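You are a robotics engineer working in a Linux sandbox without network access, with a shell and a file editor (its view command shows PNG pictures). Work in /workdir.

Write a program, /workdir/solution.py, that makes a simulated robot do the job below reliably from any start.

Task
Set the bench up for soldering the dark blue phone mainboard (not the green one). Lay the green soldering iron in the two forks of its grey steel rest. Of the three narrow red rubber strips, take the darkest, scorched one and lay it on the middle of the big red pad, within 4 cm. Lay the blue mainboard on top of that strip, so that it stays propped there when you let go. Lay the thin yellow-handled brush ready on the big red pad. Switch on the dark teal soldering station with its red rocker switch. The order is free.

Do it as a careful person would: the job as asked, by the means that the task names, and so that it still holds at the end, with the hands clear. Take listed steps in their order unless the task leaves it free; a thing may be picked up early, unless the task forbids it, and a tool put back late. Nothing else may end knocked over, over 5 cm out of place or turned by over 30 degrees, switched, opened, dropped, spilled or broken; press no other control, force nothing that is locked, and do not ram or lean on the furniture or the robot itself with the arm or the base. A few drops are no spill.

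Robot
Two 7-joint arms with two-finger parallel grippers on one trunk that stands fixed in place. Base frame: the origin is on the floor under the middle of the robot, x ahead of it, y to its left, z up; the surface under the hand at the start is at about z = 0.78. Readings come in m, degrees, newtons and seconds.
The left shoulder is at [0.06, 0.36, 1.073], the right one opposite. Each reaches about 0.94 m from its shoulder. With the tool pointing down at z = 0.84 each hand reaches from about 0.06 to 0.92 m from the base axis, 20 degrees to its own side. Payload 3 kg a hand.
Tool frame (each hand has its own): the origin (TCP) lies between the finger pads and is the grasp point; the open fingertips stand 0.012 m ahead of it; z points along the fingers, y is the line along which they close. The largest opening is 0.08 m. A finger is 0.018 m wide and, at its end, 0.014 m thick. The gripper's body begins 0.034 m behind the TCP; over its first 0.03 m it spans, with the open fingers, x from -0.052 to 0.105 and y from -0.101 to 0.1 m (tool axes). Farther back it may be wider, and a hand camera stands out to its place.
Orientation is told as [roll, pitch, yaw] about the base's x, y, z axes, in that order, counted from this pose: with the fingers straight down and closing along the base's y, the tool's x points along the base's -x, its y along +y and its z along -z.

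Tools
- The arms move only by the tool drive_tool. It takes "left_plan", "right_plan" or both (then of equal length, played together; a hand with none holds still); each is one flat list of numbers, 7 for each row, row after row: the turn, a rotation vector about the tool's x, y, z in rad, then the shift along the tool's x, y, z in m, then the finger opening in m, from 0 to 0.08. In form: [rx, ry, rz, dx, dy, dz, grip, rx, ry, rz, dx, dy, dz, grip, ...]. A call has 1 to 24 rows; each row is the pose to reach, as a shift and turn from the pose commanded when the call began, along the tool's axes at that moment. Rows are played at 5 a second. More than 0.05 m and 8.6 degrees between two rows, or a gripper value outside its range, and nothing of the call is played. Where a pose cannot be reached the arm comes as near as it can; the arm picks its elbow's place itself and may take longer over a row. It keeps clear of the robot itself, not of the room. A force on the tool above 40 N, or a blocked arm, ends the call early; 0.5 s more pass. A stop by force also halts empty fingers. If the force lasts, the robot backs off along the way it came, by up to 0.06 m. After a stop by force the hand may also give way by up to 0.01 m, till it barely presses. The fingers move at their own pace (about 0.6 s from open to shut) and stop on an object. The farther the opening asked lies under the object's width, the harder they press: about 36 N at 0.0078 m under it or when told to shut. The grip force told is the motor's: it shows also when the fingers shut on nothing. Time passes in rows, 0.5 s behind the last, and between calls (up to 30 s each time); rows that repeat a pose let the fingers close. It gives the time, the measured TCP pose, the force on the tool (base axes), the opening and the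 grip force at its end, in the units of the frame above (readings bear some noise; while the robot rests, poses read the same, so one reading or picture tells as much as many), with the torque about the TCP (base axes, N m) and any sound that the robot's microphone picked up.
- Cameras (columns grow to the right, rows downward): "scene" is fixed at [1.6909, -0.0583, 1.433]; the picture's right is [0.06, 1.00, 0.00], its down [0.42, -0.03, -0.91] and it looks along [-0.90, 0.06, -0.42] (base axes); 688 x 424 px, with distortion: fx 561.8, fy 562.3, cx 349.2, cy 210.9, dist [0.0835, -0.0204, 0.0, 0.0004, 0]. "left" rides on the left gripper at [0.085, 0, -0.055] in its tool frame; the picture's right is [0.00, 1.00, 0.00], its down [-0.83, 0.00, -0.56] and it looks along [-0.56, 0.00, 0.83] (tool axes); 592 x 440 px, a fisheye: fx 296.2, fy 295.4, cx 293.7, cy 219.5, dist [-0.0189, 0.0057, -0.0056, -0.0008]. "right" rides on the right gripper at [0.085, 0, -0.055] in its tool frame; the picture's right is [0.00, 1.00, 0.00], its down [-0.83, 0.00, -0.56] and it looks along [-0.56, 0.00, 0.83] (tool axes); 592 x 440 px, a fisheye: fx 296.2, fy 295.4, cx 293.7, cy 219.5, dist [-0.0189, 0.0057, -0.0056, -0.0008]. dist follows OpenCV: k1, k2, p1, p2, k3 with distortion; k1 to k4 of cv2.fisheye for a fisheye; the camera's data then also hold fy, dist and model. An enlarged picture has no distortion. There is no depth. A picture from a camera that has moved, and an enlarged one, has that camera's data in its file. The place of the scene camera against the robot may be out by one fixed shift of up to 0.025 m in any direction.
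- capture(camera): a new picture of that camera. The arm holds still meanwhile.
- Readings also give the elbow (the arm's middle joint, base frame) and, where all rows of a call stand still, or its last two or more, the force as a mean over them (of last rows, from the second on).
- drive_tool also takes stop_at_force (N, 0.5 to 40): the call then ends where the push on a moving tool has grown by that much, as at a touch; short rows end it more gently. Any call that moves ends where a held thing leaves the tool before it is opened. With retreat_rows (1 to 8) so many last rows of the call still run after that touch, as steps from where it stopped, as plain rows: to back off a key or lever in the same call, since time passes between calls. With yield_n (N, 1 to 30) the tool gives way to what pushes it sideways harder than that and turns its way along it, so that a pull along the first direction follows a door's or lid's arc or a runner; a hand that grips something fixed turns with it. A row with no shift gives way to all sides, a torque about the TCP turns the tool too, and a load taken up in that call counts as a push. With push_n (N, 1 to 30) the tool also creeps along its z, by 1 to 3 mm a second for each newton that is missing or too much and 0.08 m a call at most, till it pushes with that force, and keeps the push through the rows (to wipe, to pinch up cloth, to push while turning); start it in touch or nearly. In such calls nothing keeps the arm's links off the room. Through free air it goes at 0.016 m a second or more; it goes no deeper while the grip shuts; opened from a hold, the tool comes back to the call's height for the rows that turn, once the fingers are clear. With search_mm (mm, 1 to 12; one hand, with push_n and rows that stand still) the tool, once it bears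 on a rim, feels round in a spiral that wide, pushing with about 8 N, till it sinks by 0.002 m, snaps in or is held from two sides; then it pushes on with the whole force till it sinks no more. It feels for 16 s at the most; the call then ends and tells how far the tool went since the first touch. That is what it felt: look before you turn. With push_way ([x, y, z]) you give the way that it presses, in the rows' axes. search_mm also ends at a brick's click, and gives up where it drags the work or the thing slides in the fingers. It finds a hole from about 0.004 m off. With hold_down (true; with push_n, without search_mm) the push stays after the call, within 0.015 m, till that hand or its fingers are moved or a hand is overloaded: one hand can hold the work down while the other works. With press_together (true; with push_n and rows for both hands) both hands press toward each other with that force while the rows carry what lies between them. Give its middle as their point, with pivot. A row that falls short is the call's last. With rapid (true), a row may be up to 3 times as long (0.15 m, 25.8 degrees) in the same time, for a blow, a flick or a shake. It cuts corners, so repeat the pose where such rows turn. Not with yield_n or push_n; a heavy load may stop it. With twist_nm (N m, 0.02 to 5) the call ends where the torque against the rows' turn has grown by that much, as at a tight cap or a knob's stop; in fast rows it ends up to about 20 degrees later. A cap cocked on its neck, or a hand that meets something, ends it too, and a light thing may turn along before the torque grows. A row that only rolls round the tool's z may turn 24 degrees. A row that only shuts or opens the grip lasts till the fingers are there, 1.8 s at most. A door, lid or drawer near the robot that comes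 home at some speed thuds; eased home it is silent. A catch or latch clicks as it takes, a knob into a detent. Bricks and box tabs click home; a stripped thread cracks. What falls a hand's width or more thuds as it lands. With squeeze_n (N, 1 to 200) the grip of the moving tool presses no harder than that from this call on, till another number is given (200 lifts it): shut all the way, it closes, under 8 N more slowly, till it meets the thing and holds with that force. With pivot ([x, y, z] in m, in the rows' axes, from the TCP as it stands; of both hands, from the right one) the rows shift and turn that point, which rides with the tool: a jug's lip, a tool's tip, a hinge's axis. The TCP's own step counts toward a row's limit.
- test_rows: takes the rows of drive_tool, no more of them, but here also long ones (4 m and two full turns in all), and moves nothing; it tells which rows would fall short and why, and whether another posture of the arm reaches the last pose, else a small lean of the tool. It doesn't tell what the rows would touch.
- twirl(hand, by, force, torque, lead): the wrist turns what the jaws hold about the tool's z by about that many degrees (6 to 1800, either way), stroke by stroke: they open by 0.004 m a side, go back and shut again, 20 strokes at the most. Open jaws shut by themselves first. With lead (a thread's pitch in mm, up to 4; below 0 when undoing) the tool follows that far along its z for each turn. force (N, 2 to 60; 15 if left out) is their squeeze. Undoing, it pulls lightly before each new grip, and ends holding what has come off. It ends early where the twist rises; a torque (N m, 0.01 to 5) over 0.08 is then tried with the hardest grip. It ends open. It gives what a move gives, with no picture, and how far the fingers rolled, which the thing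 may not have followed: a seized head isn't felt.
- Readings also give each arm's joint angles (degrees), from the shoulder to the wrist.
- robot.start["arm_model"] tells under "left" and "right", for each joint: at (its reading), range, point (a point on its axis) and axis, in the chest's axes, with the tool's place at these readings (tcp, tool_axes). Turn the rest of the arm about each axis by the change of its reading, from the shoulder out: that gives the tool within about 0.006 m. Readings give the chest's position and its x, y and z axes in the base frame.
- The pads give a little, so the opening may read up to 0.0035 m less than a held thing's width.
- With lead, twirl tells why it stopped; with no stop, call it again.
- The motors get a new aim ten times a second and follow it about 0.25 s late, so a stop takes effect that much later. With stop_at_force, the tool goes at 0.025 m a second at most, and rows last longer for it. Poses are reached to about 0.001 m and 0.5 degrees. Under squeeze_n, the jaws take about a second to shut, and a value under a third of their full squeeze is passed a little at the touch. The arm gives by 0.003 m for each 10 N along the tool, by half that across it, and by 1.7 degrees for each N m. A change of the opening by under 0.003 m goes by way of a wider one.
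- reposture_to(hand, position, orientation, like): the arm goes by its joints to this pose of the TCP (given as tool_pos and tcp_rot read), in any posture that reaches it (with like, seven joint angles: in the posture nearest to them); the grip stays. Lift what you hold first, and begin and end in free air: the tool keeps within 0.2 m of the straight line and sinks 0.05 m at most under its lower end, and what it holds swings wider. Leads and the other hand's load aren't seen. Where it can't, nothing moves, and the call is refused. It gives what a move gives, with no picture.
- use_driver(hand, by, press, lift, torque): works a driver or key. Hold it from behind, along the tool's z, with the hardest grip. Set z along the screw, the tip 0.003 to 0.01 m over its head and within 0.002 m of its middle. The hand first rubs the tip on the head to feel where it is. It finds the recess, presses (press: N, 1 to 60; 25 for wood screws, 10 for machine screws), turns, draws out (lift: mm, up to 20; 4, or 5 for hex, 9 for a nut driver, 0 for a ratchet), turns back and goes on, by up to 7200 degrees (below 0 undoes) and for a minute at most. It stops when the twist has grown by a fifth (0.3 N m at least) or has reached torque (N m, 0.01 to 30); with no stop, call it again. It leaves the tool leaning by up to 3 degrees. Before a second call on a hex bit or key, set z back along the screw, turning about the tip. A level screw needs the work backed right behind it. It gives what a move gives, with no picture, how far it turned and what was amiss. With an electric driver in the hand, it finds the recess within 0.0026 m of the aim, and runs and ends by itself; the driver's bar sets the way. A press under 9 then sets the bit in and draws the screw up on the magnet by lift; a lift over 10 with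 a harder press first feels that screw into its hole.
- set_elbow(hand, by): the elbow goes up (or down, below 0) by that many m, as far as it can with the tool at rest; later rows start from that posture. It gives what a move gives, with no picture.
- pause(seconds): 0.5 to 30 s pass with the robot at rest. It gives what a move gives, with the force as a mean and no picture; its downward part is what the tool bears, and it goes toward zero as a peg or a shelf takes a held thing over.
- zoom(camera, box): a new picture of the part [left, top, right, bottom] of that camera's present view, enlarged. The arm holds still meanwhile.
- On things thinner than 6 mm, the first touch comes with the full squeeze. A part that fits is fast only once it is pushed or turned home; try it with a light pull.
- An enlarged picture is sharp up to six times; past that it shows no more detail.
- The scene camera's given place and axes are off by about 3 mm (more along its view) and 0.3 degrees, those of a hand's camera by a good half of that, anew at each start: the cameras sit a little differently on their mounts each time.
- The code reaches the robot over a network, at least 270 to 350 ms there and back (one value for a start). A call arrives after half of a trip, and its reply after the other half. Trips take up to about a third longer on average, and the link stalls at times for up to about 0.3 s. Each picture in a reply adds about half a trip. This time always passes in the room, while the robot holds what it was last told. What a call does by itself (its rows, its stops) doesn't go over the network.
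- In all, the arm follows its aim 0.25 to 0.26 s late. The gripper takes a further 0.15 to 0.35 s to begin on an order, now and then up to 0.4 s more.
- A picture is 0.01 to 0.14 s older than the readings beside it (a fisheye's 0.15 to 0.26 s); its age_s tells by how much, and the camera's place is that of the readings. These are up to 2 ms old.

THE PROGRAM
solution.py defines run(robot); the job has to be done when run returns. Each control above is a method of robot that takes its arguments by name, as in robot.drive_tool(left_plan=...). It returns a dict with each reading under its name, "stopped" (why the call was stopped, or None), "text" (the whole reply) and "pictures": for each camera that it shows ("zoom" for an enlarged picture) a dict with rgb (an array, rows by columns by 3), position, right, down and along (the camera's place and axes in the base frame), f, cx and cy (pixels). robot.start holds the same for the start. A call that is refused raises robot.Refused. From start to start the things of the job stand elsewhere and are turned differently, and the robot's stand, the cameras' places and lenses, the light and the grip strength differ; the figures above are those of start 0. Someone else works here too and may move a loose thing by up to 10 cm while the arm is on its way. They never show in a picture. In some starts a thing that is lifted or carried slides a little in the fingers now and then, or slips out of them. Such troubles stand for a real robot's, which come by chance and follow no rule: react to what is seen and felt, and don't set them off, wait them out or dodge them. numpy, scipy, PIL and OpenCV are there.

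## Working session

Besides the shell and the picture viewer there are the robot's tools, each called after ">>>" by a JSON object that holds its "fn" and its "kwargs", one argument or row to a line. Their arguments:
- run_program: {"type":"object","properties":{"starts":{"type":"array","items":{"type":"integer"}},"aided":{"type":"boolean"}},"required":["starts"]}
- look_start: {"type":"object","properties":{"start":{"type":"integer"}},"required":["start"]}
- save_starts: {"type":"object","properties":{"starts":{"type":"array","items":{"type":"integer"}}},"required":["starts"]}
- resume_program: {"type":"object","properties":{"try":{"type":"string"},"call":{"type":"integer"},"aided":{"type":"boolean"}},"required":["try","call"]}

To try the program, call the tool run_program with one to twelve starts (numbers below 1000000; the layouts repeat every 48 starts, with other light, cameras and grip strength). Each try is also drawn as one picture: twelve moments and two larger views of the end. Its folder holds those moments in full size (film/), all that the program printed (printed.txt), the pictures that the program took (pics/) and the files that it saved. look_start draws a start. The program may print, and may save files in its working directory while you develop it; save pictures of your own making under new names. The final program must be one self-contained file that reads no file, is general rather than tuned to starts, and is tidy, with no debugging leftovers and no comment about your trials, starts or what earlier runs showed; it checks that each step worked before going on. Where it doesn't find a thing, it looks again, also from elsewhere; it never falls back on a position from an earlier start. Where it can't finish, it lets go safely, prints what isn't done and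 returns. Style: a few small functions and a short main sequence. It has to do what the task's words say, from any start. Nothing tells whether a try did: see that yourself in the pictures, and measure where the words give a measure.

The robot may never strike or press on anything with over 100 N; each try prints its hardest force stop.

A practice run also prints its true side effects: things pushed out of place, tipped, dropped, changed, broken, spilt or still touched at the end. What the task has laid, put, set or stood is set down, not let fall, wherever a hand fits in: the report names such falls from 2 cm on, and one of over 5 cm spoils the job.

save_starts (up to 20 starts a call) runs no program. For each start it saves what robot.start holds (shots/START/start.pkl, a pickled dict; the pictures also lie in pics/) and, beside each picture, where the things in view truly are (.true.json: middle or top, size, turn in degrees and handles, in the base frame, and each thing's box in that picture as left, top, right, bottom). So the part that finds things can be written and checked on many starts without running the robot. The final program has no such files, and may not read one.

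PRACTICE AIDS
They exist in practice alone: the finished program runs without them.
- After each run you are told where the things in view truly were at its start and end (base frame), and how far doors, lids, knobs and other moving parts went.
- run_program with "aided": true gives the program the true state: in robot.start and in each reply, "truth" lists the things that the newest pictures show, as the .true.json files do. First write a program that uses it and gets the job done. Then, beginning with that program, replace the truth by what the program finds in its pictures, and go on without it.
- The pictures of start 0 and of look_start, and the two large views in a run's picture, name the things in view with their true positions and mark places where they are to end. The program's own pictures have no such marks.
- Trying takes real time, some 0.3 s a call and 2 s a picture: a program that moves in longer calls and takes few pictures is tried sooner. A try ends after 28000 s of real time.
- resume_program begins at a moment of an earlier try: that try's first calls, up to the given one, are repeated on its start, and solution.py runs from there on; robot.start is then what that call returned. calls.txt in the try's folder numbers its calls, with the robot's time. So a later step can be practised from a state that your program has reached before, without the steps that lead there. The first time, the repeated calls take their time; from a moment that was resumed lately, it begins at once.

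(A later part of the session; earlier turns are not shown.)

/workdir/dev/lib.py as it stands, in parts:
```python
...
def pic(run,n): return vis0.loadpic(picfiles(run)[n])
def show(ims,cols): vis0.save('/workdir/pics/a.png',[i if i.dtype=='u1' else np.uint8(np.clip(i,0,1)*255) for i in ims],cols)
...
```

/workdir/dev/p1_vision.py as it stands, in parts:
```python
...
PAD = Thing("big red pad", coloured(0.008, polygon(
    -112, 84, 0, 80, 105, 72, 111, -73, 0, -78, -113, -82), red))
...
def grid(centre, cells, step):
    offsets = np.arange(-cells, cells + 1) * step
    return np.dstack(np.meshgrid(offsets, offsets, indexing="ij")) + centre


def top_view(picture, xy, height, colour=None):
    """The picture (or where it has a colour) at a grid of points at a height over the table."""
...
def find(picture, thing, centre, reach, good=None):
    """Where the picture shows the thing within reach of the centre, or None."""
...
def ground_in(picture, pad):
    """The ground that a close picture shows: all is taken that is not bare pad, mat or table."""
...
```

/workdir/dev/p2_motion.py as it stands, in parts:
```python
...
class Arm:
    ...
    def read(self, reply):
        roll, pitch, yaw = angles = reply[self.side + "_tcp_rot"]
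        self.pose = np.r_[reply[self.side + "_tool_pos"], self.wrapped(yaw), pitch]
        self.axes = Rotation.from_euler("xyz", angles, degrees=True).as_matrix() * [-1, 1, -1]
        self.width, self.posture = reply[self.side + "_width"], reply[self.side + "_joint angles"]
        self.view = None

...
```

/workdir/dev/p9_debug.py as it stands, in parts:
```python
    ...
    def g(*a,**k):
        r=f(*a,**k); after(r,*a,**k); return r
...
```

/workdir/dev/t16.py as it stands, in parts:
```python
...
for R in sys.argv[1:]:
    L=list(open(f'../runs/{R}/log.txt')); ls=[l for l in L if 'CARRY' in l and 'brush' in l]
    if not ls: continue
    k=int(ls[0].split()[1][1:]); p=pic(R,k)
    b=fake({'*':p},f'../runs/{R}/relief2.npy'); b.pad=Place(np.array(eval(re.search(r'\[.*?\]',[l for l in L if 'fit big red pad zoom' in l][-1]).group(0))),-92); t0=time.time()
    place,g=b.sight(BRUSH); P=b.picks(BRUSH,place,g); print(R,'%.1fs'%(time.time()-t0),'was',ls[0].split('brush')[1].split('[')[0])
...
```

```bash
cd /workdir && cat dev/p2_motion.py
```

```text
# ---------------------------------------------------------------- moving
# A pose is [x, y, z, yaw, pitch] of the TCP; the pitch is a lean about the line the fingers close on.

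TIP = 0.012
CAMERA = np.array([0.085, 0, -0.055])
LOOK_PITCH = 20  # the camera looks straight down at a pitch of 34
OPEN = 0.08


def block(*spans):
    """Points that fill a block, given by its span along each axis."""
    return np.array(list(product(*(np.linspace(a, b, int((b - a) / 0.012) + 2) for a, b in spans))))


HAND = np.vstack([
    block((-0.022, 0.022), (-0.101, 0.101), (-0.05, -0.034)),
    block((-0.028, 0.028), (-0.101, 0.101), (-0.10, -0.06)),
    block((-0.052, -0.03), (-0.017, 0.017), (-0.082, -0.046)),
    block((0.06, 0.11), (-0.016, 0.016), (-0.09, -0.05)),
    block((-0.044, 0.044), (-0.044, 0.088), (-0.155, -0.10)),
    block((-0.06, 0.06), (-0.06, 0.06), (-0.18, -0.155))])
WRIST = np.vstack([block((-0.035, 0.035), (-0.11, 0.04), (-0.058, -0.058)),  # in base axes
                   block((-0.058, 0.058), (-0.125, 0.058), (-0.03, -0.03))])


@lru_cache
def hand_shape(opening, down_to):
    """Points of the hand in the tool frame, with its fingers down to the given z."""
    return np.vstack([HAND, block((-0.009, 0.009), (-opening / 2 - 0.026, opening / 2 + 0.026), (-0.034, -0.02)),
                      block((-0.009, 0.009), (-opening / 2 - 0.016, opening / 2 + 0.016), (-0.02, down_to))])


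@lru_cache
def axes(yaw, pitch):
    return Rotation.from_euler("yz", [pitch, yaw], degrees=True).as_matrix() * [-1, 1, -1]


def at_height(pose, z):
    return np.r_[pose[:2], z, pose[3:]]


def count_near(pose, others, reach, angle):
    return sum(distance((pose - other) / [reach, reach, 0.2, angle, angle], 0) < 1 for other in others)


def line(start, end, step):
    """Poses from the start (left out) to the end, each within one row's reach of the last."""
    rows = max(np.linalg.norm((end - start)[:3]) / step, np.linalg.norm((end - start)[3:]) / 8, 1)
    return list(np.linspace(start, end, int(np.ceil(rows)) + 1)[1:])


class Relief:
    """How high the bench and the things on it stand, as far as they have been seen."""
    CORNER, STEP = np.array([0.0, -0.8]), 0.004

    def __init__(self):
        self.clear()

    def clear(self):
        self.heights, self.widened = np.full((330, 430), TABLE), {}

    def cells(self, points):
        cells = np.int32((points[:, :2] - self.CORNER) / self.STEP)
        return tuple(cells.clip(0, np.subtract(self.heights.shape, 1)).T)

    def add(self, points):
        seen = np.zeros_like(self.heights)
        np.maximum.at(seen, self.cells(points), points[:, 2])
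        self.heights, self.widened = np.maximum(self.heights, ndimage.median_filter(seen, 3)), {}

    def depth(self, points, margin):
        """How deep the points lie in the relief, when that is widened (or narrowed) by the margin."""
        if margin not in self.widened:
            spread = ndimage.maximum_filter if margin > 0 else ndimage.minimum_filter
            self.widened[margin] = spread(self.heights, 2 * round(abs(margin) / self.STEP) + 1)
        return (self.widened[margin][self.cells(points)] - points[:, 2]).max()


class Arm:
    def __init__(self, robot, side, relief):
        self.robot, self.side, self.relief = robot, side, relief
        self.sign = 1 if side == "left" else -1
        self.shoulder = np.add(robot.start["chest position"], [0.06, 0.36 * self.sign, 0])
        self.mid_yaw, self.opening, self.camera_error, self.blocked = -75 * self.sign, OPEN, None, []
        self.read(robot.start)
        self.first_posture = self.posture

    def read(self, reply):
        roll, pitch, yaw = angles = reply[self.side + "_tcp_rot"]
        self.pose = np.r_[reply[self.side + "_tool_pos"], self.wrapped(yaw), pitch]
        self.axes = Rotation.from_euler("xyz", angles, degrees=True).as_matrix() * [-1, 1, -1]
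        self.width, self.posture = reply[self.side + "_width"], reply[self.side + "_joint angles"]
        self.view = None

    def wrapped(self, yaw):
        return (yaw - self.mid_yaw + 180) % 360 - 180 + self.mid_yaw

    def joints(self, pose):
        """Where the last joint and the middle of the wrist are at the pose."""
        along = axes(*pose[3:])[:, 2]
        last = pose[:3] - 0.207 * along
        across = last - self.shoulder - along * ((last - self.shoulder) @ along)
        return last, last - 0.088 * across / np.linalg.norm(across)

    def points(self, pose, shape):
        """Points of the wrist and of a shape that rides on the tool, at the pose."""
        return np.vstack([self.joints(pose)[1] + WRIST * [1, self.sign, 1], pose[:3] + shape @ axes(*pose[3:]).T])

    def overreach(self, pose):
        """Above zero where the arm would be stretched, cramped or twisted, or has fallen short before."""
        last, wrist = self.joints(pose)
        x, y, _ = last - self.shoulder
        twist = abs(pose[3] - np.degrees(np.arctan2(y, x)) + 45 * self.sign)
        return max(distance(wrist, self.shoulder) - 0.705, (0.32 - np.hypot(x, y)) / 10, (twist - 148) / 100,
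                   0.24 - np.hypot(x, y + 0.72 * self.sign), 0.01 * count_near(pose, self.blocked, 0.06, 40))

    def drawn_in(self, pose):
        """The pose, brought towards the shoulder as far as the arm needs."""
        inward = np.r_[self.shoulder[:2] - pose[:2], 0, 0, 0]
        shifted = (pose + share * inward for share in np.arange(0, 0.5, 0.01))
        return next((near for near in shifted if not self.overreach(near)), pose)

    def row(self, pose):
        turn = Rotation.from_matrix(self.axes.T @ axes(*pose[3:])).as_rotvec()
        return np.r_[turn, (pose - self.pose)[:3] @ self.axes, self.opening]

    def follow(self, poses, **options):
        """Drive through the poses; True if a touch that was asked for ended the move."""
        for first in range(0, len(poses), 20):
            options[self.side + "_plan"] = np.ravel([self.row(p) for p in poses[first:first + 20]]).tolist()
            reply = self.robot.drive_tool(**options)
            self.read(reply)
            if reply["stopped"] and "stop_at_force" in options and "left the tool" not in reply["stopped"]:
                return True
            if reply["stopped"]:
                raise Setback(reply["stopped"])
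            if any("out of reach" in key for key in reply):
                self.blocked.append(self.pose)
                raise Setback("a pose is out of reach")
        return False

    def jaws(self, opening, **options):
        self.opening = min(opening, OPEN)
        self.follow([self.pose] * 3, **options)

    def lift(self, height):
        self.follow(line(self.pose, at_height(self.pose, self.pose[2] + height), 0.01))

    def travel(self, goal, load=np.empty((0, 3)), step=0.04):
        """Rise, pass over what stands between, and come down to the goal as far as it is clear."""
        shape = np.vstack([hand_shape(self.width if len(load) else self.opening, TIP), load])
        level = max(self.pose[2], goal[2])
        across = line(at_height(self.pose, level), at_height(goal, level), step)
        way = np.array([self.pose, *map(self.drawn_in, across), goal])
        needed = [pose[2] + self.relief.depth(self.points(pose, shape), 0.016) + 0.012 for pose in way]
        way[:, 2] = np.maximum(ndimage.maximum_filter1d(needed, 3), way[:, 2])
        stops = [self.pose, *way, at_height(way[-1], max(goal[2], needed[-1]))]
        self.follow([pose for start, end in zip(stops, stops[1:]) for pose in line(start, end, step)]
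                    + stops[-1:] * 2)

    def touch(self, pose, force=2):
        """Go down gently at the pose until something is felt."""
        for rise, step in ((0.016, 0.005), (-0.015, 0.002)):
            if self.follow(line(self.pose, at_height(pose, pose[2] + rise), step), stop_at_force=force):
                return
        raise Setback("nothing was felt under the hand")

    def grasp(self, width, squeeze):
        """Shut slowly to the width, as the fingertips are dragging on the ground, and only then squeeze."""
        for _ in range(6):
            self.jaws(0, squeeze_n=7)
            if self.width < width + 0.004:
                break
        self.jaws(0, squeeze_n=squeeze)

    def let_go(self, opening):
        self.lift(0.0008)
        self.jaws(opening)
        self.lift(0.03)

    def get_clear(self):
        """Set down whatever is still held, and bring the hand and the elbow up."""
        if self.opening == 0:  # fingers that have lost their hold need time to shut
            self.follow([at_height(self.pose, self.pose[2] + 0.001)] * 6)
        if self.opening == 0 and self.width > 0.002:
            self.follow(line(self.pose, at_height(self.pose, TABLE), 0.003), stop_at_force=2)
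            self.lift(0.0008)
            self.jaws(self.width + 0.006)
        self.read(self.robot.set_elbow(hand=self.side, by=0.3))
        self.travel(self.drawn_in(at_height(self.pose, self.pose[2] + 0.03)))

    def look(self, xy, enlarged=True, yaws=None):
        """A picture from right above a point."""
        def pose_for(yaw):
            camera = np.r_[xy, TABLE + (0.31 if enlarged else 0.4)]
            return np.r_[camera - axes(yaw, LOOK_PITCH) @ CAMERA, yaw, LOOK_PITCH]

        def effort(pose):
            near = self.drawn_in(pose)
            return 1e5 * self.overreach(near) + 4e3 * distance(near, pose) + abs(pose[3] - self.pose[3])

        if abs(self.posture[2]) > 60:  # the upper arm is winding up, or the elbow has swung out
            self.park()
        poses = map(pose_for, yaws or range(self.mid_yaw - 120, self.mid_yaw + 121, 15))
        self.opening = OPEN
        self.travel(self.drawn_in(min(poses, key=effort)))
        if enlarged:
            lens = self.robot.start["pictures"][self.side]
            below = int(lens["cx"]), max(int(lens["cy"] - lens["f"] * np.radians(34 - LOOK_PITCH)), 135)
            reply = self.robot.zoom(camera=self.side, box=[n + side for side in (-135, 135) for n in below])
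        else:
            reply = self.robot.capture(camera=self.side)
        picture = dict(reply["pictures"]["zoom" if enlarged else self.side])
        if self.camera_error is not None:
            picture["position"] = picture["position"] - [*placed(self.camera_error, Place(0, self.pose[3])), 0]
        self.view = picture if enlarged else None
        return picture

    def calibrate(self, thing, xy):
        """Learn the camera's sideways error from how a thing seems to shift when the hand turns round."""
        yaws = sorted((self.mid_yaw - 90, self.mid_yaw + 90), key=lambda yaw: abs(yaw - self.pose[3]))
        first, second = (find(self.look(xy, yaws=[yaw]), thing, xy, 0.02) for yaw in yaws)
        if first and second and distance(second.xy, first.xy) < 0.015:
            self.camera_error, self.view = relative(second.xy, Place(first.xy, yaws[1])) / 2, None

    def park(self):
        """Go high to the side, and take up the posture that the arm began in."""
        aside = [0.48, 0.5 * self.sign, TABLE + 0.42]
        self.travel(self.drawn_in(at_height(self.pose, aside[2])))
        self.read(self.robot.reposture_to(hand=self.side, position=aside, orientation=[0, 0, 0],
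                                          like=list(self.first_posture)))
```

```bash
cd /workdir && cat dev/p3_steps.py
```

```text
# ---------------------------------------------------------------- handling

Grip = namedtuple("Grip", "cost spot turn pitch skew aside width play")  # closing takes up the skew and the aside
Handling = namedtuple("Handling", "slack squeeze droop grips")  # slack: how far above the ground the fingers may stop
Plan = namedtuple("Plan", "cost grip start goal place", defaults=[None, None])


def grips(along, width, turns=(0, 180), pitches=(0,), skews=(0,), asides=(0,), across=(0,), play=11, lever=45, cost=0):
    """Ways to hold a thing, from millimetres in its own frame; plain ones near its middle cost least."""
    return [Grip(cost + (x * x + y * y) / lever ** 2 + abs(aside / 20) + abs(pitch / 60) + abs(skew / 30),
                 (x / 1000, y / 1000), turn, pitch, skew, aside / 1000, width / 1000, play / 1000)
            for x, y, turn, pitch, skew, aside in product(along, across, turns, pitches, skews, asides)]


def brush_grips(spacing, cost=0, **options):
    """The brush tapers, and it droops when held far from its middle."""
    return [grip for x in range(-60, 61, spacing) for grip in grips(
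        [x], np.interp(x, (-68, 1, 37), (4.8, 8, 5.4)), pitches=(0, -12, 12, -20, 20, -27, 27),
        cost=cost + 0.7 * (abs(x) > 30), **options)]


def board_grips(cost=0, **options):
    """A finger on the notch in the board's long edge gets a poor hold."""
    return [grip for x in range(-15, 19, 3) for grip in grips(
        [x], 43.7, lever=25, cost=cost + np.interp(x, (-6, 3), (1.3, 0)), **options)]


PAD_TOP, SEAT_TOP, STRIP_THICKNESS = TABLE + 0.008, TABLE + 0.024, 0.008
FINGER_ROOM = (0.004, 0.02)  # kept free at the ends and sides of a thing that is still to be gripped
HANDLING = {
    IRON.name: Handling(0.008, 200, 0, grips(range(0, 21, 5), 12)),
    STRIP.name: Handling(0.0018, 200, 0.4, grips(range(-20, 21, 4), 27, play=14, lever=10)),
    BOARD.name: Handling(0.0018, 15, 0, board_grips() + board_grips(play=5, cost=0.6)
                         + grips([0], 63, (90, 270), across=range(0, 16, 3), lever=20, cost=3)),
    BRUSH.name: Handling(0.0035, 200, 0.4, brush_grips(6, skews=range(-45, 46, 15)) + brush_grips(6, play=3, cost=0.4)
                         + brush_grips(12, skews=range(-45, 46, 15), asides=(-24, -12, 12, 24)))}


def gap(grip):
    """How far the fingers open to go down round the thing."""
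    skew = np.radians(abs(grip.skew))
    return grip.width / np.cos(skew) + 0.018 * np.tan(skew) + 2 * abs(grip.aside) + grip.play


def fingertips(opening):
    """Points of the two fingertips, round the TCP."""
    tip = np.array(list(product(np.linspace(-0.009, 0.009, 6), opening / 2 + np.linspace(0.001, 0.014, 5))))
    return np.vstack([tip, -tip])


def tips_on(grip):
    """Points of the fingertips as they let go, in the thing's frame."""
    return placed(fingertips(grip.width + 0.01), Place(grip.spot, grip.turn))


def body(thing, rim=0):
    """Points that fill the thing's outline, and so many rows of them round it."""
    mask = np.max([area(cue.outline, 30, 0.004) for cue in thing.cues], axis=0)
    return grid(0, 30, 0.004)[ndimage.maximum_filter(mask, 2 * rim + 1) > 0]


def sweep(points, place, grip, hand):
    """What the fingers and a thing's points pass over, as shutting brings the thing in line with the hand."""
    spot, passed = placed(grip.spot, place), []
    for share in (0.25, 0.5, 0.75, 1):
        passed += [placed(points - grip.spot, Place(spot + share * (hand.xy - spot), place.yaw + share * grip.skew)),
                   placed(fingertips((1 - share) * gap(grip)), hand)]
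    return np.vstack(passed)


class Bench:
    """The two arms, and what they have seen of the bench."""

    def __init__(self, robot):
        self.lookouts = np.array([(0.55, -0.12), (0.40, 0.0), (0.58, 0.25), (0.76, 0.27),
                                  (0.42, 0.28), (0.40, -0.25), (0.72, -0.05), (0.88, 0.1), (0.86, 0.45)])
        self.relief, self.hints, self.tried, self.carried, self.pad = Relief(), {}, [], [], None
        self.arm, self.spare = Arm(robot, "left", self.relief), Arm(robot, "right", self.relief)
        self.troubles = (Setback, robot.Refused)

    def take_arm(self, spots):
        """Change arms if the spare one reaches the spots more easily; the other gets out of the way."""
        def strain(arm):
            return max([0.2] + [abs(distance(arm.shoulder[:2], xy) - 0.56) for xy in spots])

        if strain(self.spare) < strain(self.arm):
            self.arm.park()
            self.arm, self.spare = self.spare, self.arm

    def attend(self, *things):
        """Get the arm ready that suits the things."""
        self.take_arm([self.hints[thing.name] for thing in things if thing.name in self.hints])
        if self.arm.camera_error is None:
            self.pad = self.locate(PAD)
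            self.arm.calibrate(PAD, self.pad.xy)

    def scan(self, xy):
        """Add the surroundings of a point to the relief, and return a wide picture of them."""
        first = self.arm.look(np.add(xy, [0, -0.025]), False, [0, -180 * self.arm.sign])
        second = self.arm.look(np.add(xy, [0, 0.025]), False, [self.arm.pose[3]])
        self.relief.add(stereo(first, second))
        return first

    def leads(self, thing):
        """Points worth a close look: where the thing last was, then what wide pictures suggest."""
        if thing.name in self.hints:
            yield self.hints[thing.name]
        near = self.hints.get(thing.name, self.arm.pose[:2])
        for xy in [near] + sorted(self.lookouts, key=lambda xy: distance(near, xy)):
            self.take_arm([xy])
            place = find(self.arm.look(xy, enlarged=False), thing, xy, 0.3, good=0.4)
            if place and place.xy[0] > 0.2:  # nearer than that is the robot itself
                yield place.xy

    def locate(self, thing):
        """Where the thing lies now; the arm's view is then a close picture of it."""
        def in_view(xy):
            return self.arm.view and distance(self.arm.view["position"][:2], xy) < 0.08

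        for xy in self.leads(thing):
            place = find(self.arm.view if in_view(xy) else self.arm.look(xy), thing, xy, 0.12)
            if place and not in_view(place.xy):
                place = find(self.arm.look(place.xy), thing, place.xy, 0.12)
            if place:
                self.hints[thing.name] = place.xy
                return place
        raise Impasse(f"the {thing.name} is nowhere to be seen")

    def sight(self, thing):
        """Where the thing lies now, and the ground round it."""
        place = self.locate(thing)
        self.pad = place if thing is PAD else self.pad
        return place, ground_in(self.arm.view, self.pad)

    def pose_for(self, place, grip, level):
        """The pose for the grip on a thing at the place, with the fingertips at the level."""
        lean, yaw = np.radians(abs(grip.pitch)), self.arm.wrapped(place.yaw + grip.turn + grip.skew)
        xy = placed([0, grip.aside], Place(placed(grip.spot, place), yaw))
        return np.r_[xy, level + TIP * np.cos(lean) + 0.009 * np.sin(lean), yaw, grip.pitch]

    def hazard(self, pose, opening):
        """A cost for a pose that is hard to reach or brings the hand close to something."""
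        cost, points = 300 * self.arm.overreach(pose), self.arm.points(pose, hand_shape(opening, -0.006))
        for margin, weight in ((-0.008, 12), (-0.004, 5), (0.0, 3), (0.004, 2), (0.008, 1), (0.016, 0.5)):
            cost += weight * np.clip((self.relief.depth(points, margin) + 0.003) / 0.015, 0, 1)
        return cost

    def picks(self, thing, place, ground):
        """The best few ways to pick the thing up where it lies, as plans without a goal."""
        points, plans = body(thing), []
        ground, around = ground.minus(thing, place), ground.minus(thing, place, 0.007)
        for grip in sorted(grip for grip in HANDLING[thing.name].grips if gap(grip) <= OPEN):
            if len(plans) == 10 and grip.cost > plans[-1].cost:
                break
            on_pad = covers(PAD, self.pad, placed(grip.spot, place), 0.025)
            start = self.pose_for(place, grip, PAD_TOP if on_pad else TABLE)
            hand = Place(start[:2], start[3])
            cost = grip.cost + self.hazard(start, gap(grip)) + 1.5 * count_near(start, self.tried, 0.008, 20)
            cost += 2 * ground.crowding(placed(fingertips(gap(grip)), hand))
            if grip.skew or grip.aside:
                cost += 3 * around.crowding(sweep(points, place, grip, hand))
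            plans = sorted(plans + [Plan(cost, grip, start)], key=lambda plan: plan.cost)[:10]
        return plans

    def plan(self, thing, picks, spots, yaws, level, ground=None, distaste=0, regrip=False):
        """The best way to bring the thing to one of the spots, at one of the yaws, on the ground there."""
        plans, around, on_pad = [], np.asarray(spots)[:, None], ground and ground.on(PAD, self.pad)
        best_grip = min(HANDLING[thing.name].grips)
        for yaw in yaws:
            costs = np.zeros(len(spots)) + distaste
            if ground:
                costs += 2 * on_pad.crowding(around + placed(body(thing, rim=1), Place(0, yaw)))
                costs += on_pad.overlap(around + placed(body(thing), Place(0, yaw)))
            if regrip:  # keep room for the best grip, as the thing is to be picked up again
                costs += 0.7 * ground.crowding(around + placed(tips_on(best_grip), Place(0, yaw)))
            best = np.argsort(costs)[:60]
            for cost, grip, start, *_ in picks:
                totals = cost + costs[best]
                if ground:
                    totals += ground.crowding(around[best] + placed(tips_on(grip), Place(0, yaw)))
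                place = Place(spots[best[totals.argmin()]], yaw)
                goal = self.pose_for(place, grip._replace(skew=0, aside=0), level)
                total = totals.min() + self.hazard(goal, grip.width + 0.01) + abs(goal[3] - start[3]) / 600
                plans.append(Plan(total, grip, start, goal, place))
        return min(plans, key=lambda plan: plan.cost)

    def plan_on_pad(self, thing, picks, ground, distaste, level=PAD_TOP, regrip=False):
        """The best way to bring the thing to a free spot on the pad; distaste rates the spots."""
        spots = placed(grid(0, 28, 0.0035).reshape(-1, 2), self.pad)
        spots = spots[covers(PAD, self.pad, spots, -0.015) & (distaste(spots) < 8)]
        yaws = self.pad.yaw + np.arange(0, 360, 10)
        return self.plan(thing, picks, spots, yaws, level, ground, distaste(spots), regrip)

    def exposure(self, spots):
        """A cost for spots in the middle of the pad or towards the edge of the table."""
        return 10 * ((0.08 - distance(spots, self.pad.xy)).clip(0) + (self.pad.xy[0] - spots[:, 0]).clip(0))

    def pick_up(self, thing, plan):
        arm, handling = self.arm, HANDLING[thing.name]
        arm.opening = gap(plan.grip)
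        if self.hazard(plan.start, arm.opening) > 15:
            raise Impasse(f"there is no safe way to get at the {thing.name}")
        arm.travel(at_height(plan.start, plan.start[2] + 0.03))
        arm.touch(plan.start)
        failures = count_near(plan.start, self.tried[:-1], 0.02, 400)
        if arm.pose[2] > plan.start[2] + handling.slack + 0.0015 * failures:
            raise Setback(f"a finger came down on something at the {thing.name}")
        arm.grasp(plan.grip.width, handling.squeeze)
        if not -0.0045 < arm.width - plan.grip.width < 0.002:
            raise Setback(f"the fingers did not close well on the {thing.name}")

    def carry(self, thing, plan, force=2):
        """Pick the thing up, bring it over low, and set it down by touch."""
        self.tried.append(plan.start)
        self.pick_up(thing, plan)
        flat = relative(body(thing), Place(plan.grip.spot, plan.grip.turn))
        load = np.c_[flat, -TIP - HANDLING[thing.name].droop * abs(flat[:, 0])] @ axes(0, plan.grip.pitch)
        try:
            self.arm.travel(at_height(plan.goal, plan.goal[2] + 0.02), load, step=0.02)
            for _ in range(4):  # a touch far too high is not yet the ground taking the thing over
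                self.arm.touch(plan.goal, force)
                if self.arm.pose[2] < plan.goal[2] + 0.006:
                    break
        finally:
            self.hints[thing.name] = self.arm.pose[:2]
        self.arm.let_go(self.arm.width + 0.01)
        self.tried.pop()
        self.carried.append(thing.name)

    def freed(self, strip, ground):
        """Where the strip can be gripped: as it lies, or slid along its length, facing that way."""
        def free_run(end):
            lane = [placed(box(0.002, 0.012, 0.056 + run), end) for run in np.arange(0, 0.062, 0.002)]
            return 0.002 * np.cumprod(ground.crowding(np.array(lane)) < 2.1).sum()

        ahead = max((strip, Place(strip.xy, strip.yaw + 180)), key=free_run)
        if self.picks(STRIP, strip, ground)[0].cost < 4 or free_run(ahead) < 0.008:
            return strip
        return Place(placed([free_run(ahead), 0], ahead), ahead.yaw)

    def slide(self, strip, goal):
        """Push the strip by its end to the goal, with the fingers shut."""
        def behind(xy, offset):
            return np.r_[placed([-offset, 0], Place(xy, goal.yaw)), PAD_TOP + TIP + 0.001, yaw, 0]

        arm = self.arm
        yaw = arm.mid_yaw + (goal.yaw - arm.mid_yaw) % 180 - 90
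        start, arm.opening = behind(strip.xy, 0.068), 0
        arm.travel(at_height(start, start[2] + 0.025))
        arm.follow(line(arm.pose, start, 0.004) + [start], stop_at_force=3)
        arm.follow([start] + line(start, behind(goal.xy, 0.064), 0.005), stop_at_force=12)
        self.hints[STRIP.name] = behind(arm.pose[:2], -0.064)[:2]
        arm.follow([behind(arm.pose[:2], 0.004)])
        arm.lift(0.03)

    def roomier(self, board, ground):
        """Where the board is best gripped: as it lies, or drawn a little way over the pad."""
        def cost(place):
            lane = [placed(body(BOARD), Place(xy, board.yaw)) for xy in np.linspace(board.xy, place.xy, 4)[1:]]
            return (2 + distance(place.xy, board.xy) / 0.04 + 2 * floor.crowding(np.vstack(lane))
                    + self.picks(BOARD, place, bare)[0].cost)

        bare, as_it_lies = ground.minus(BOARD, board), self.picks(BOARD, board, ground)[0].cost
        if as_it_lies < 4:
            return board
        floor = bare.on(PAD, self.pad)
        best = min((Place(placed([way, 0], Place(board.xy, heading)), board.yaw)
                    for way, heading in product((0.012, 0.024, 0.036), range(0, 360, 30))), key=cost)
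        return best if cost(best) < as_it_lies else board

    def move_board(self, board, ground, plan):
        """Carry the board as planned or, if it is hemmed in, draw it free under the shut fingertips."""
        arm, goal = self.arm, self.roomier(board, ground)
        if goal is board:
            return self.carry(BOARD, plan)
        top, arm.opening = np.r_[board.xy, PAD_TOP + TIP + 0.003, plan.start[3], 0], 0
        way = (goal.xy - board.xy) * (1 + 0.006 / distance(goal.xy, board.xy))  # the board lags behind
        arm.travel(at_height(top, top[2] + 0.025))
        arm.touch(top)
        arm.follow([arm.pose] * 3 + line(arm.pose, arm.pose + [*way, 0, 0, 0], 0.003), push_n=3)
        arm.lift(0.03)

    def recover(self):
        for _ in range(3):
            try:
                return self.arm.get_clear()
            except self.troubles as error:
                print(f"The hand is not clear yet: {error}")


# ---------------------------------------------------------------- the steps
# Each step looks whether its goal holds and returns True if so; if not, it makes one move towards it.

def survey(bench):
    bench.spare.park()
    for xy, things in zip(bench.lookouts, [[SWITCH], [PAD, STRIP, BOARD, IRON, REST], [BRUSH], [BRUSH]]):
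        bench.take_arm([xy])
        picture = bench.scan(xy)
        for thing in things:
            place = thing.name not in bench.hints and find(picture, thing, xy, 0.28, good=0.5)
            if place:
                bench.hints[thing.name] = place.xy
    return True


def survey_afresh(bench):
    """Forget the relief, which may hold a false match, and take it again from a little elsewhere."""
    bench.arm.park()
    bench.relief.clear()
    bench.lookouts += [0.01, 0.015]
    return survey(bench)


def iron_on_rest(bench):
    bench.attend(IRON, REST)
    rest = bench.locate(REST)
    iron, ground = bench.sight(IRON)
    along, across = relative(placed(FORKS, rest), iron).T
    if abs(across).max() < 0.011 and along.min() > -0.052 and along.max() < 0.065:
        return True
    yaw = rest.yaw + 180 * round((iron.yaw - rest.yaw) / 180)  # the cord stays on its side
    bench.carry(IRON, bench.plan(IRON, bench.picks(IRON, iron, ground), [rest.xy], [yaw], SEAT_TOP), force=3)


def strip_plan(bench, strip, beside, middle):
    """The best way to bring the strip to the middle of the pad, given the ground at both ends."""
    def off_middle(xy):
        return distance(xy, bench.pad.xy) / 0.12 + 9 * (distance(xy, bench.pad.xy) > 0.03)

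    outward = -np.sign(relative(bench.pad.xy, strip)[1])  # shutting must not shove the strip against the pad
    picks = bench.picks(STRIP, Place(placed([0, 0.003 * outward], strip), strip.yaw), beside)
    return bench.plan_on_pad(STRIP, picks, middle, off_middle, PAD_TOP + 0.004)


def board_gives_way(bench, strip, loose, direct, beside, middle):
    """Lay the board aside if it lies on the strip or hinders the direct plan for it; True if so."""
    def plans(corner):
        aside = bench.plan_on_pad(BOARD, picks, bare.plus(STRIP, strip).plus(STRIP, loose, FINGER_ROOM),
                                  lambda xy: bench.exposure(xy) + 9 * (distance(xy, corner) > 0.022), regrip=True)
        return aside, strip_plan(bench, loose, beside.minus(BOARD, board).plus(BOARD, aside.place),
                                 bare.plus(BOARD, aside.place, FINGER_ROOM))

    board, around = bench.sight(BOARD)
    bare, points = middle.minus(BOARD, board), placed(body(BOARD), board)
    picks = bench.picks(BOARD, board, around.plus(STRIP, strip))
    aside, afterwards = min(map(plans, placed(box(0.144, 0.09), bench.pad)), key=lambda two: two[0].cost + two[1].cost)
    detour = min(aside.cost - picks[0].cost, 3) + 3 * bench.carried.count(BOARD.name)
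    shared = points[covers(STRIP, strip, points, -0.003)]
    needed = around.crowding(shared) > 5 if len(shared) else detour + afterwards.cost < direct.cost
    if needed:
        bench.move_board(board, around.plus(STRIP, strip), aside)
    return needed


def strip_on_pad(bench):
    bench.attend(PAD, STRIP, BOARD)
    pad, middle = bench.sight(PAD)
    board = find(bench.arm.view, BOARD, pad.xy, 0.15)
    strip, beside = bench.sight(STRIP)
    if distance(strip.xy, pad.xy) < 0.036:
        return True
    beside, middle = beside.minus(STRIP, strip), middle.minus(STRIP, strip, 0)
    loose = bench.freed(strip, beside.minus(BOARD, board))
    direct = strip_plan(bench, loose, beside, middle.plus(BOARD, board, FINGER_ROOM))
    if board and board_gives_way(bench, strip, loose, direct, beside, middle):
        return False
    if loose is strip:
        bench.carry(STRIP, direct)
    else:
        bench.slide(strip, loose)


def board_on_strip(bench):
    bench.attend(STRIP, BOARD)
    strip, middle = bench.sight(STRIP)
    if distance(strip.xy, bench.pad.xy) > 0.038:
        strip_on_pad(bench)
        return False
    board, around = bench.sight(BOARD)
    if np.all(abs(relative(board.xy, strip)) < [0.025, 0.008]):
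        return True
    around, along = around.plus(STRIP, strip), np.linspace(-0.009, 0.009, 7)
    spots, yaws = placed(np.c_[along, 0 * along], strip), strip.yaw + np.arange(0, 360, 90)
    plan = bench.plan(BOARD, bench.picks(BOARD, board, around), spots, yaws, PAD_TOP + STRIP_THICKNESS,
                      middle.minus(BOARD, board).minus(STRIP, strip), abs(along) / 0.01)
    bench.move_board(board, around, plan)


def brush_on_pad(bench):
    bench.attend(PAD, BRUSH)
    pad, ground = bench.sight(PAD)
    strip = find(bench.arm.view, STRIP, pad.xy, 0.12)
    brush = bench.locate(BRUSH)
    if covers(PAD, pad, placed([(-0.05, 0), (0.05, 0)], brush), -0.004).all():
        return True
    bench.scan(pad.xy)
    bench.scan(brush.xy)
    picks, ground = bench.picks(BRUSH, *bench.sight(BRUSH)), ground.minus(BRUSH, brush).plus(STRIP, strip)
    bench.carry(BRUSH, bench.plan_on_pad(BRUSH, picks, ground, bench.exposure))


def lamp_lit(picture, switch):
    def brightness(spot):
        return np.median(top_view(picture, placed(grid(spot, 2, 0.0007), switch), 0.049)[0].max(axis=2))

    housing, *lamps = map(brightness, [(-0.018, 0.02), (0.033, 0.007), (0.033, -0.007)])
    return max(lamps) > max(0.55, 1.6 * housing)


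def station_on(bench):
    bench.attend(SWITCH)
    switch, arm = bench.locate(SWITCH), bench.arm
    if lamp_lit(arm.view, switch):
        return True
    yaw = arm.mid_yaw + (switch.yaw - arm.mid_yaw + 90) % 180 - 90
    press, arm.opening = np.r_[placed([0.013, 0], switch), TABLE + 0.053 + TIP, yaw, 0], 0
    arm.travel(at_height(press, press[2] + 0.03))
    arm.touch(press, force=8)
    arm.lift(0.04)


def achieve(bench, step):
    """Repeat a step until its goal is seen to hold; the number of moves made, or None if it never does."""
    for moves in range(8):
        try:
            if step(bench):
                return moves
        except bench.troubles as error:
            print(f"{step.__name__}: {error}")
            bench.recover()
            if isinstance(error, Impasse):
                break
    return None


def run(robot):
    bench = Bench(robot)
    if achieve(bench, survey) is None:
        print("Nothing is done: the bench could not be surveyed.")
        return
    laying = [iron_on_rest, strip_on_pad, board_on_strip, brush_on_pad]
    moves = {step: achieve(bench, step) for step in laying + [station_on]}
    for _ in range(2):  # look it all over again, until a round finds nothing to put right
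        if None in moves.values() and achieve(bench, survey_afresh) is None:
            break
        again = {step: achieve(bench, step) for step in moves if step in laying or moves[step] is None}
        moves.update(again)
        if all(made == 0 for made in again.values()):
            break
    undone = [step.__name__.replace("_", " ") for step, made in moves.items() if made is None]
    print("Not done: " + ", ".join(undone) if undone else "The bench is set up.")
```

```bash
cd /workdir && cat dev/lib.py && cat dev/t48.py && cat dev/t49.py && cat dev/t6.py && cat dev/p9_debug.py && cat dev/lg.sh && ls runs | tail -30
```

```text
import sys,glob,json,types,numpy as np,cv2,vis0
src=open('/workdir/dev/p1_vision.py').read()+open('/workdir/dev/p2_motion.py').read()+open('/workdir/dev/p3_steps.py').read()
exec(src,globals())
def picfiles(run):
    calls=[l.split() for l in open(f'/workdir/runs/{run}/calls.txt')]
    files=sorted(glob.glob(f'/workdir/runs/{run}/pics/*.png'),key=lambda f:int(f.split('/')[-1].split('_')[0]))[3:]
    return dict(zip([int(c[0]) for c in calls if c[3] in('zoom','capture')],files))
def pic(run,n): return vis0.loadpic(picfiles(run)[n])
def show(ims,cols): vis0.save('/workdir/pics/a.png',[i if i.dtype=='u1' else np.uint8(np.clip(i,0,1)*255) for i in ims],cols)
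def find2(picture, thing, centre, reach):
    cover = thing.cover and find(picture, thing.cover, centre, reach)
    hidden = partial(covers, thing.cover, cover, margin=0.002) if cover else None
    rough, f0 = best_fit(picture, thing, centre, reach, 0.0025, np.arange(-180, 180, 4),hidden)
    place, fit = best_fit(picture, thing, rough.xy, 0.035, 0.001, rough.yaw + np.r_[-4:5,176:185],hidden)
    return np.round(place.xy,4).tolist(),int(place.yaw),round(float(f0),2),round(float(fit),2),bool(cover)
from t6 import *
import re,glob,pickle
ims=[]; res={}
for f in sorted(sum([glob.glob(f'../runs/{r}_*/log.txt') for r in sys.argv[2:]],[])):
    R=f.split('/')[2]
    L=open(f).read().split('\n'); i=[i for i,l in enumerate(L) if 'plan scorched' in l][0]
    last=lambda name:[l for l in L[:i+3] if 'fit '+name in l and 'zoom' in l][-1]
    P={k:pic(R,int(last(n).split()[1][1:])) for k,n in(('*','big red pad'),(STRIP.name,'scorched'),(BOARD.name,'blue'))}
    b=fake(P,f'../runs/{R}/relief.npy'); b.pad=find(P['*'],PAD,P['*']['position'][:2],0.1)
    if 'right' in [l for l in L[:i] if '  at ' in l][-1]: b.arm=b.spare
    out=[]; pl=b.plan_on_pad
    def spy(thing,*a,**k):
        r=pl(thing,*a,**k); out.append((thing,r,a[0][0].cost)); return r
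    b.plan_on_pad=spy; t0=time.time(); strip_on_pad(b); th=b.out[0][0]; k=min(range(1,9,2),key=lambda k:out[k][1].cost+out[k+1][1].cost); out=[out[0],out[k],out[k+1]]; R+=' %.0fs'%(time.time()-t0)
    print(R,b.arm.side,['%.1f/%.1f'%(o[1].cost,o[2]) for o in out],'->',th.name if th else 'slide',flush=True)
    b.out=out[1:] if th is BOARD else out[:1]; b.out=[o[:2] for o in b.out]
    import io,contextlib
    with contextlib.redirect_stdout(io.StringIO()): im=plot(b,P['*'],b.pad.xy+[0,0.04])[80:320,10:390]
    im=np.uint8(im.clip(0,1)*255).copy(); cv2.putText(im,R,(2,12),0,0.45,(255,255,255)); ims.append(im)
vis0.save(f'/workdir/pics/{sys.argv[1]}.png',ims,4)
from lib import *
run=sys.argv[1]; c=np.array(eval(sys.argv[2])); pf=picfiles(run); ims=[]
for n in map(int,sys.argv[3:]):
    n=min(k for k in pf if k>=n); v,s=top_view(pic(run,n),grid(c,200,0.00045),0.010)
    v=np.uint8(np.clip(v*s[...,None],0,1)*255).copy()
    cv2.putText(v,str(n),(5,20),0,0.7,(255,255,0),2); ims.append(v)
show(ims,4)
from lib import *
import time,pickle
class Stop(Exception): pass
def draw(im,c,res,pts,col):
    for q in np.int32(np.rint((pts-c)/res+(len(im)-1)/2)):
        if (q>=0).all() and (q<len(im)-1).all(): im[q[0]:q[0]+2,q[1]:q[1]+2]=col
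def fake(pictures,relief=None):
    st=pickle.load(open('/workdir/shots/0/start.pkl','rb')); b=Bench(types.SimpleNamespace(start=st,Refused=Exception))
    if relief is not None: b.relief.heights=np.load(relief).astype(float)+TABLE
    def locate(thing):
        b.arm.view=p=pictures.get(thing.name,pictures['*']); return find(p,thing,p['position'][:2],0.14)
    b.locate=locate; b.scan=lambda xy:None; b.out=[]
    b.carry=lambda thing,plan,**k:b.out.append((thing,plan)); b.attend=lambda *a:None; b.move_board=lambda board,g,plan:(print('DRAG',np.round(b.roomier(board,g).xy-board.xy,3)) if b.roomier(board,g) is not board else 0,b.out.append((BOARD,plan))); b.slide=lambda *a:b.out.append((None,None))
    return b
def plot(b,p,c):
    res=0.0008; xy=grid(c,200,res); im=top_view(p,xy,0.008)[0]; g=ground_in(p,b.pad)
    t=g.taken[tuple(np.int32((xy-g.xy[0,0])*1000+.5).clip(0,400).transpose(2,0,1))]; im[t]=im[t]*0.5+[0,0.25,0]
    for thing,plan in b.out:
        if not thing: print('slide'); continue
        print(thing.name,'%.2f'%plan.cost,tuple(plan.grip)[1:],np.round(plan.start,3),np.round(plan.goal,3),np.round(plan.goal[:2]-b.pad.xy,3))
        draw(im,c,res,placed(fingertips(gap(plan.grip)),Place(plan.start[:2],plan.start[3])),(1,1,0))
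        G=Place(plan.goal[:2],plan.goal[3]); draw(im,c,res,placed(fingertips(plan.grip.width+0.01),G),(1,1,1))
        draw(im,c,res,placed(relative(body(thing),Place(plan.grip.spot,plan.grip.turn)),G),(0,1,1))
    return im
if __name__=='__main__':
    R='010_start0'; ims=[]
    for step,pp in((strip_on_pad,{'*':243,STRIP.name:245}),(strip_on_pad,{'*':259,STRIP.name:261}),(strip_on_pad,{'*':271,STRIP.name:273}),(board_on_strip,{'*':287})):
        P={k:pic(R,n) for k,n in pp.items()}; b=fake(P,f'../runs/{R}/relief.npy'); b.pad=Place(np.array([0.371,0.019]),-92); t0=time.time(); step(b); print('%.1fs'%(time.time()-t0))
        ims.append(plot(b,P['*'],b.pad.xy))
    b.out=[]; ims.append(plot(b,pic(R,261),np.array([0.41,0.14])))
    h=np.load(f'../runs/{R}/relief.npy').astype('f4')[50:290,120:360]; ims.append(cv2.resize(cv2.applyColorMap(np.uint8(np.clip(np.sqrt(h.clip(0)/0.25)*255,0,255)),cv2.COLORMAP_TURBO)[...,::-1],(401,401),interpolation=0))
    show(ims,3)


# ---- dev only
import pickle, time as _time
_names={PAD.name:'red soldering pad',STRIP.name:'scorched rubber block',BOARD.name:'blue phone mainboard',IRON.name:'soldering iron',BRUSH.name:'yellow flux brush',REST.name:'iron rest',SWITCH.name:'soldering station switch'}
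_truths={}
_T={'t':0,'n':0,'truth':{}}
def _f(a,n=4): return np.round(np.asarray(a,float),n).tolist()
def _wrap(o,name,after):
    f=getattr(o,name) if not isinstance(o,dict) else o[name]
    def g(*a,**k):
        r=f(*a,**k); after(r,*a,**k); return r
    setattr(o,name,g) if not isinstance(o,dict) else o.__setitem__(name,g)
_log=open('log.txt','w')
def _p(*a): print('%6.1f #%d'%(_T['t'],_T['n']),*a,file=_log,flush=True)
def _fit(r,picture,thing,centre,reach,step,yaws,hidden):
    r=r[0][::-1]
    if step<0.002 and (r[1]>0.42):
        t=picture.get('truth',{}).get(_names[thing.name]); e=''
        if t:
            c=np.array(t.get('centre',t.get('top')))[:2]
            if thing is IRON: c=placed([0.013,0],Place(c,t['yaw']))
            e='err %s truth %s'%(_f((r[0].xy-c)*1000,1),[t.get(k) for k in('centre','yaw','tilt')])
        _p('  fit',thing.name,'wide' if picture.get('model') else 'zoom',_f(r[0].xy),int(r[0].yaw),'%.2f'%r[1],'M' if hidden else '',e)
_wrap(globals(),'best_fits',_fit)
_carry=Bench.carry
def _c(s,thing,plan,**k):
    _p('CARRY',s.arm.side,thing.name,'%.2f'%plan.cost,tuple(np.round(q,4).tolist() if i else q for i,q in enumerate(tuple(plan.grip)[1:])),_f(plan.start,3),_f(plan.goal,3)); _carry(s,thing,plan,**k)
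Bench.carry=_c
_wrap(Bench,'slide',lambda r,s,*a:_p('SLID',_f(s.hints[STRIP.name])))
_wrap(Arm,'touch',lambda r,s,pose,*a,**k:_p('touch',_f(s.pose),'off',_f((s.pose-pose)[:3]*1000,1)))
_wrap(Arm,'jaws',lambda r,s,o,**k:_p('jaws',round(o,4),s.width))
_wrap(Arm,'calibrate',lambda r,s,*a:_p('camera error',s.side,s.camera_error))
_wrap(Arm,'travel',lambda r,s,*a,**k:_p('  at',s.side,_f(s.pose,2),_f(s.posture,0)))
_wrap(Arm,'park',lambda r,s:_p('PARKED',s.side,_f(s.pose,2),_f(s.posture,0)))
class _Spy:
    def __init__(s,r): s.r=r; s.start=r.start; s.Refused=r.Refused
    def __getattr__(s,name):
        def call(**k):
            t0=_time.time(); r=getattr(s.r,name)(**k); _T[name]=_T.get(name,0)+_time.time()-t0; _T['t']=r.get('time',_T['t']); _T['n']+=1
            for p in r.get('pictures',{}).values(): p['truth']={t['name']:t for t in r.get('truth',[])}
            if name in('zoom','capture') and r.get('truth'):
                _truths[_T['n']]={t['name']:t for t in r['truth'] if t['name'] in _names.values()}; pickle.dump(_truths,open('truths.pkl','wb'))
            if name=='drive_tool':
                side='left' if 'left_plan' in k else 'right'
                if r['stopped'] and 'as much as was asked' not in r['stopped'] or r.get('heard') or any('reach' in q for q in r): _p('!!',r[side+'_tool_pos'],r[side+'_tcp_rot'],r[side+'_width'],r['stopped'],r.get('heard'),[(q,v) for q,v in r.items() if 'reach' in q],r[side+'_joint angles'])
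            return r
        return call
_run=run; _Bench=Bench.__init__
def _init(s,robot): _Bench(s,robot); _T['bench']=s
Bench.__init__=_init
_print=print
def print(*a,**k):
    _print(*a,**k)
    if 'file' not in k: _p('PRINT',*a)
def run(robot):
    t0=_time.time()
    try: _run(_Spy(robot))
    finally: np.save('relief.npy',np.float16(_T['bench'].relief.heights-TABLE)); _p('real',_time.time()-t0,'cpu',_time.process_time(),{k:round(_T.get(k,0)) for k in('drive_tool','zoom','capture')})
_wrap(Bench,'plan_on_pad',lambda r,s,thing,*a,**k:_p('  plan',thing.name,'%.2f'%r.cost,tuple(r.grip)[1:5]))
_wrap(Bench,'roomier',lambda r,s,board,g:r is board or _p('DRAG',_f(board.xy),_f(r.xy)))
#!/bin/bash
for r in "$@"; do echo "== $r"; grep "CARRY\|touch\|!!\|jaws 0 \|SLID\|DRAG\|PRINT" /workdir/runs/$r/log.txt | grep -v "as much as was asked" | awk '/jaws 0 /{if(j){j=0;printf " w=%s",$5}else j=1;next} /touch/{printf "   t%s%s%s",$(NF-2),$(NF-1),$NF; next} {printf "\n%s", substr($0,1,170)}' | grep -v "^$" | sed 's/  */ /g; s/, 0, 0, 0.0, /,/' | cut -c1-210; echo; done
027_start61
027_start62
027_start63
027_start77
027_start78
027_start79
028_start102
028_start103
028_start109
028_start110
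028_start126
028_start49
028_start64
028_start65
028_start66
028_start67
028_start78
028_start97
029_start103
029_start62
029_start68
029_start70
029_start71
029_start72
029_start73
029_start74
029_start75
029_start76
029_start80
029_start81
```

```bash
cd /workdir/dev && cat > t50.py <<'EOF'
# tips of the tweezers: picture and mask
from lib import *
ims=[]
for R in sys.argv[1:]:
    L=open(f'../runs/{R}/log.txt').read().split('\n'); i=[i for i,l in enumerate(L) if 'plan scorched' in l]
    i=[k for k in i if any('CARRY' in l and 'scorched' in l for l in L[k:k+12])]; i=i[-1]
    n=int([l for l in L[:i] if 'fit big red' in l and 'zoom' in l][-1].split()[1][1:])
    p=pic(R,n); pad=find(p,PAD,p['position'][:2],0.1); g=ground_in(p,pad)
    xy=grid(pad.xy+[0,-0.01],130,0.0003); v=top_view(p,xy,0.007)[0]
    t=g.taken[tuple(np.int32((xy-g.xy[0,0])*1000+.5).clip(0,400).transpose(2,0,1))]
    w=v.copy(); w[t]=w[t]*0.5+[0,0.3,0]
    for a in (v,w):
        a=np.uint8(a.clip(0,1)*255).copy(); cv2.putText(a,R,(2,12),0,0.45,(255,255,255)); cv2.circle(a,(163,130),2,(255,255,0)); ims.append(a)
show(ims,6)
EOF
python t50.py 029_start73 029_start75 029_start103 029_start62 029_start68 029_start70 029_start71 029_start72 029_start74 029_start76 029_start80 029_start81
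```

```text
(no output)
```

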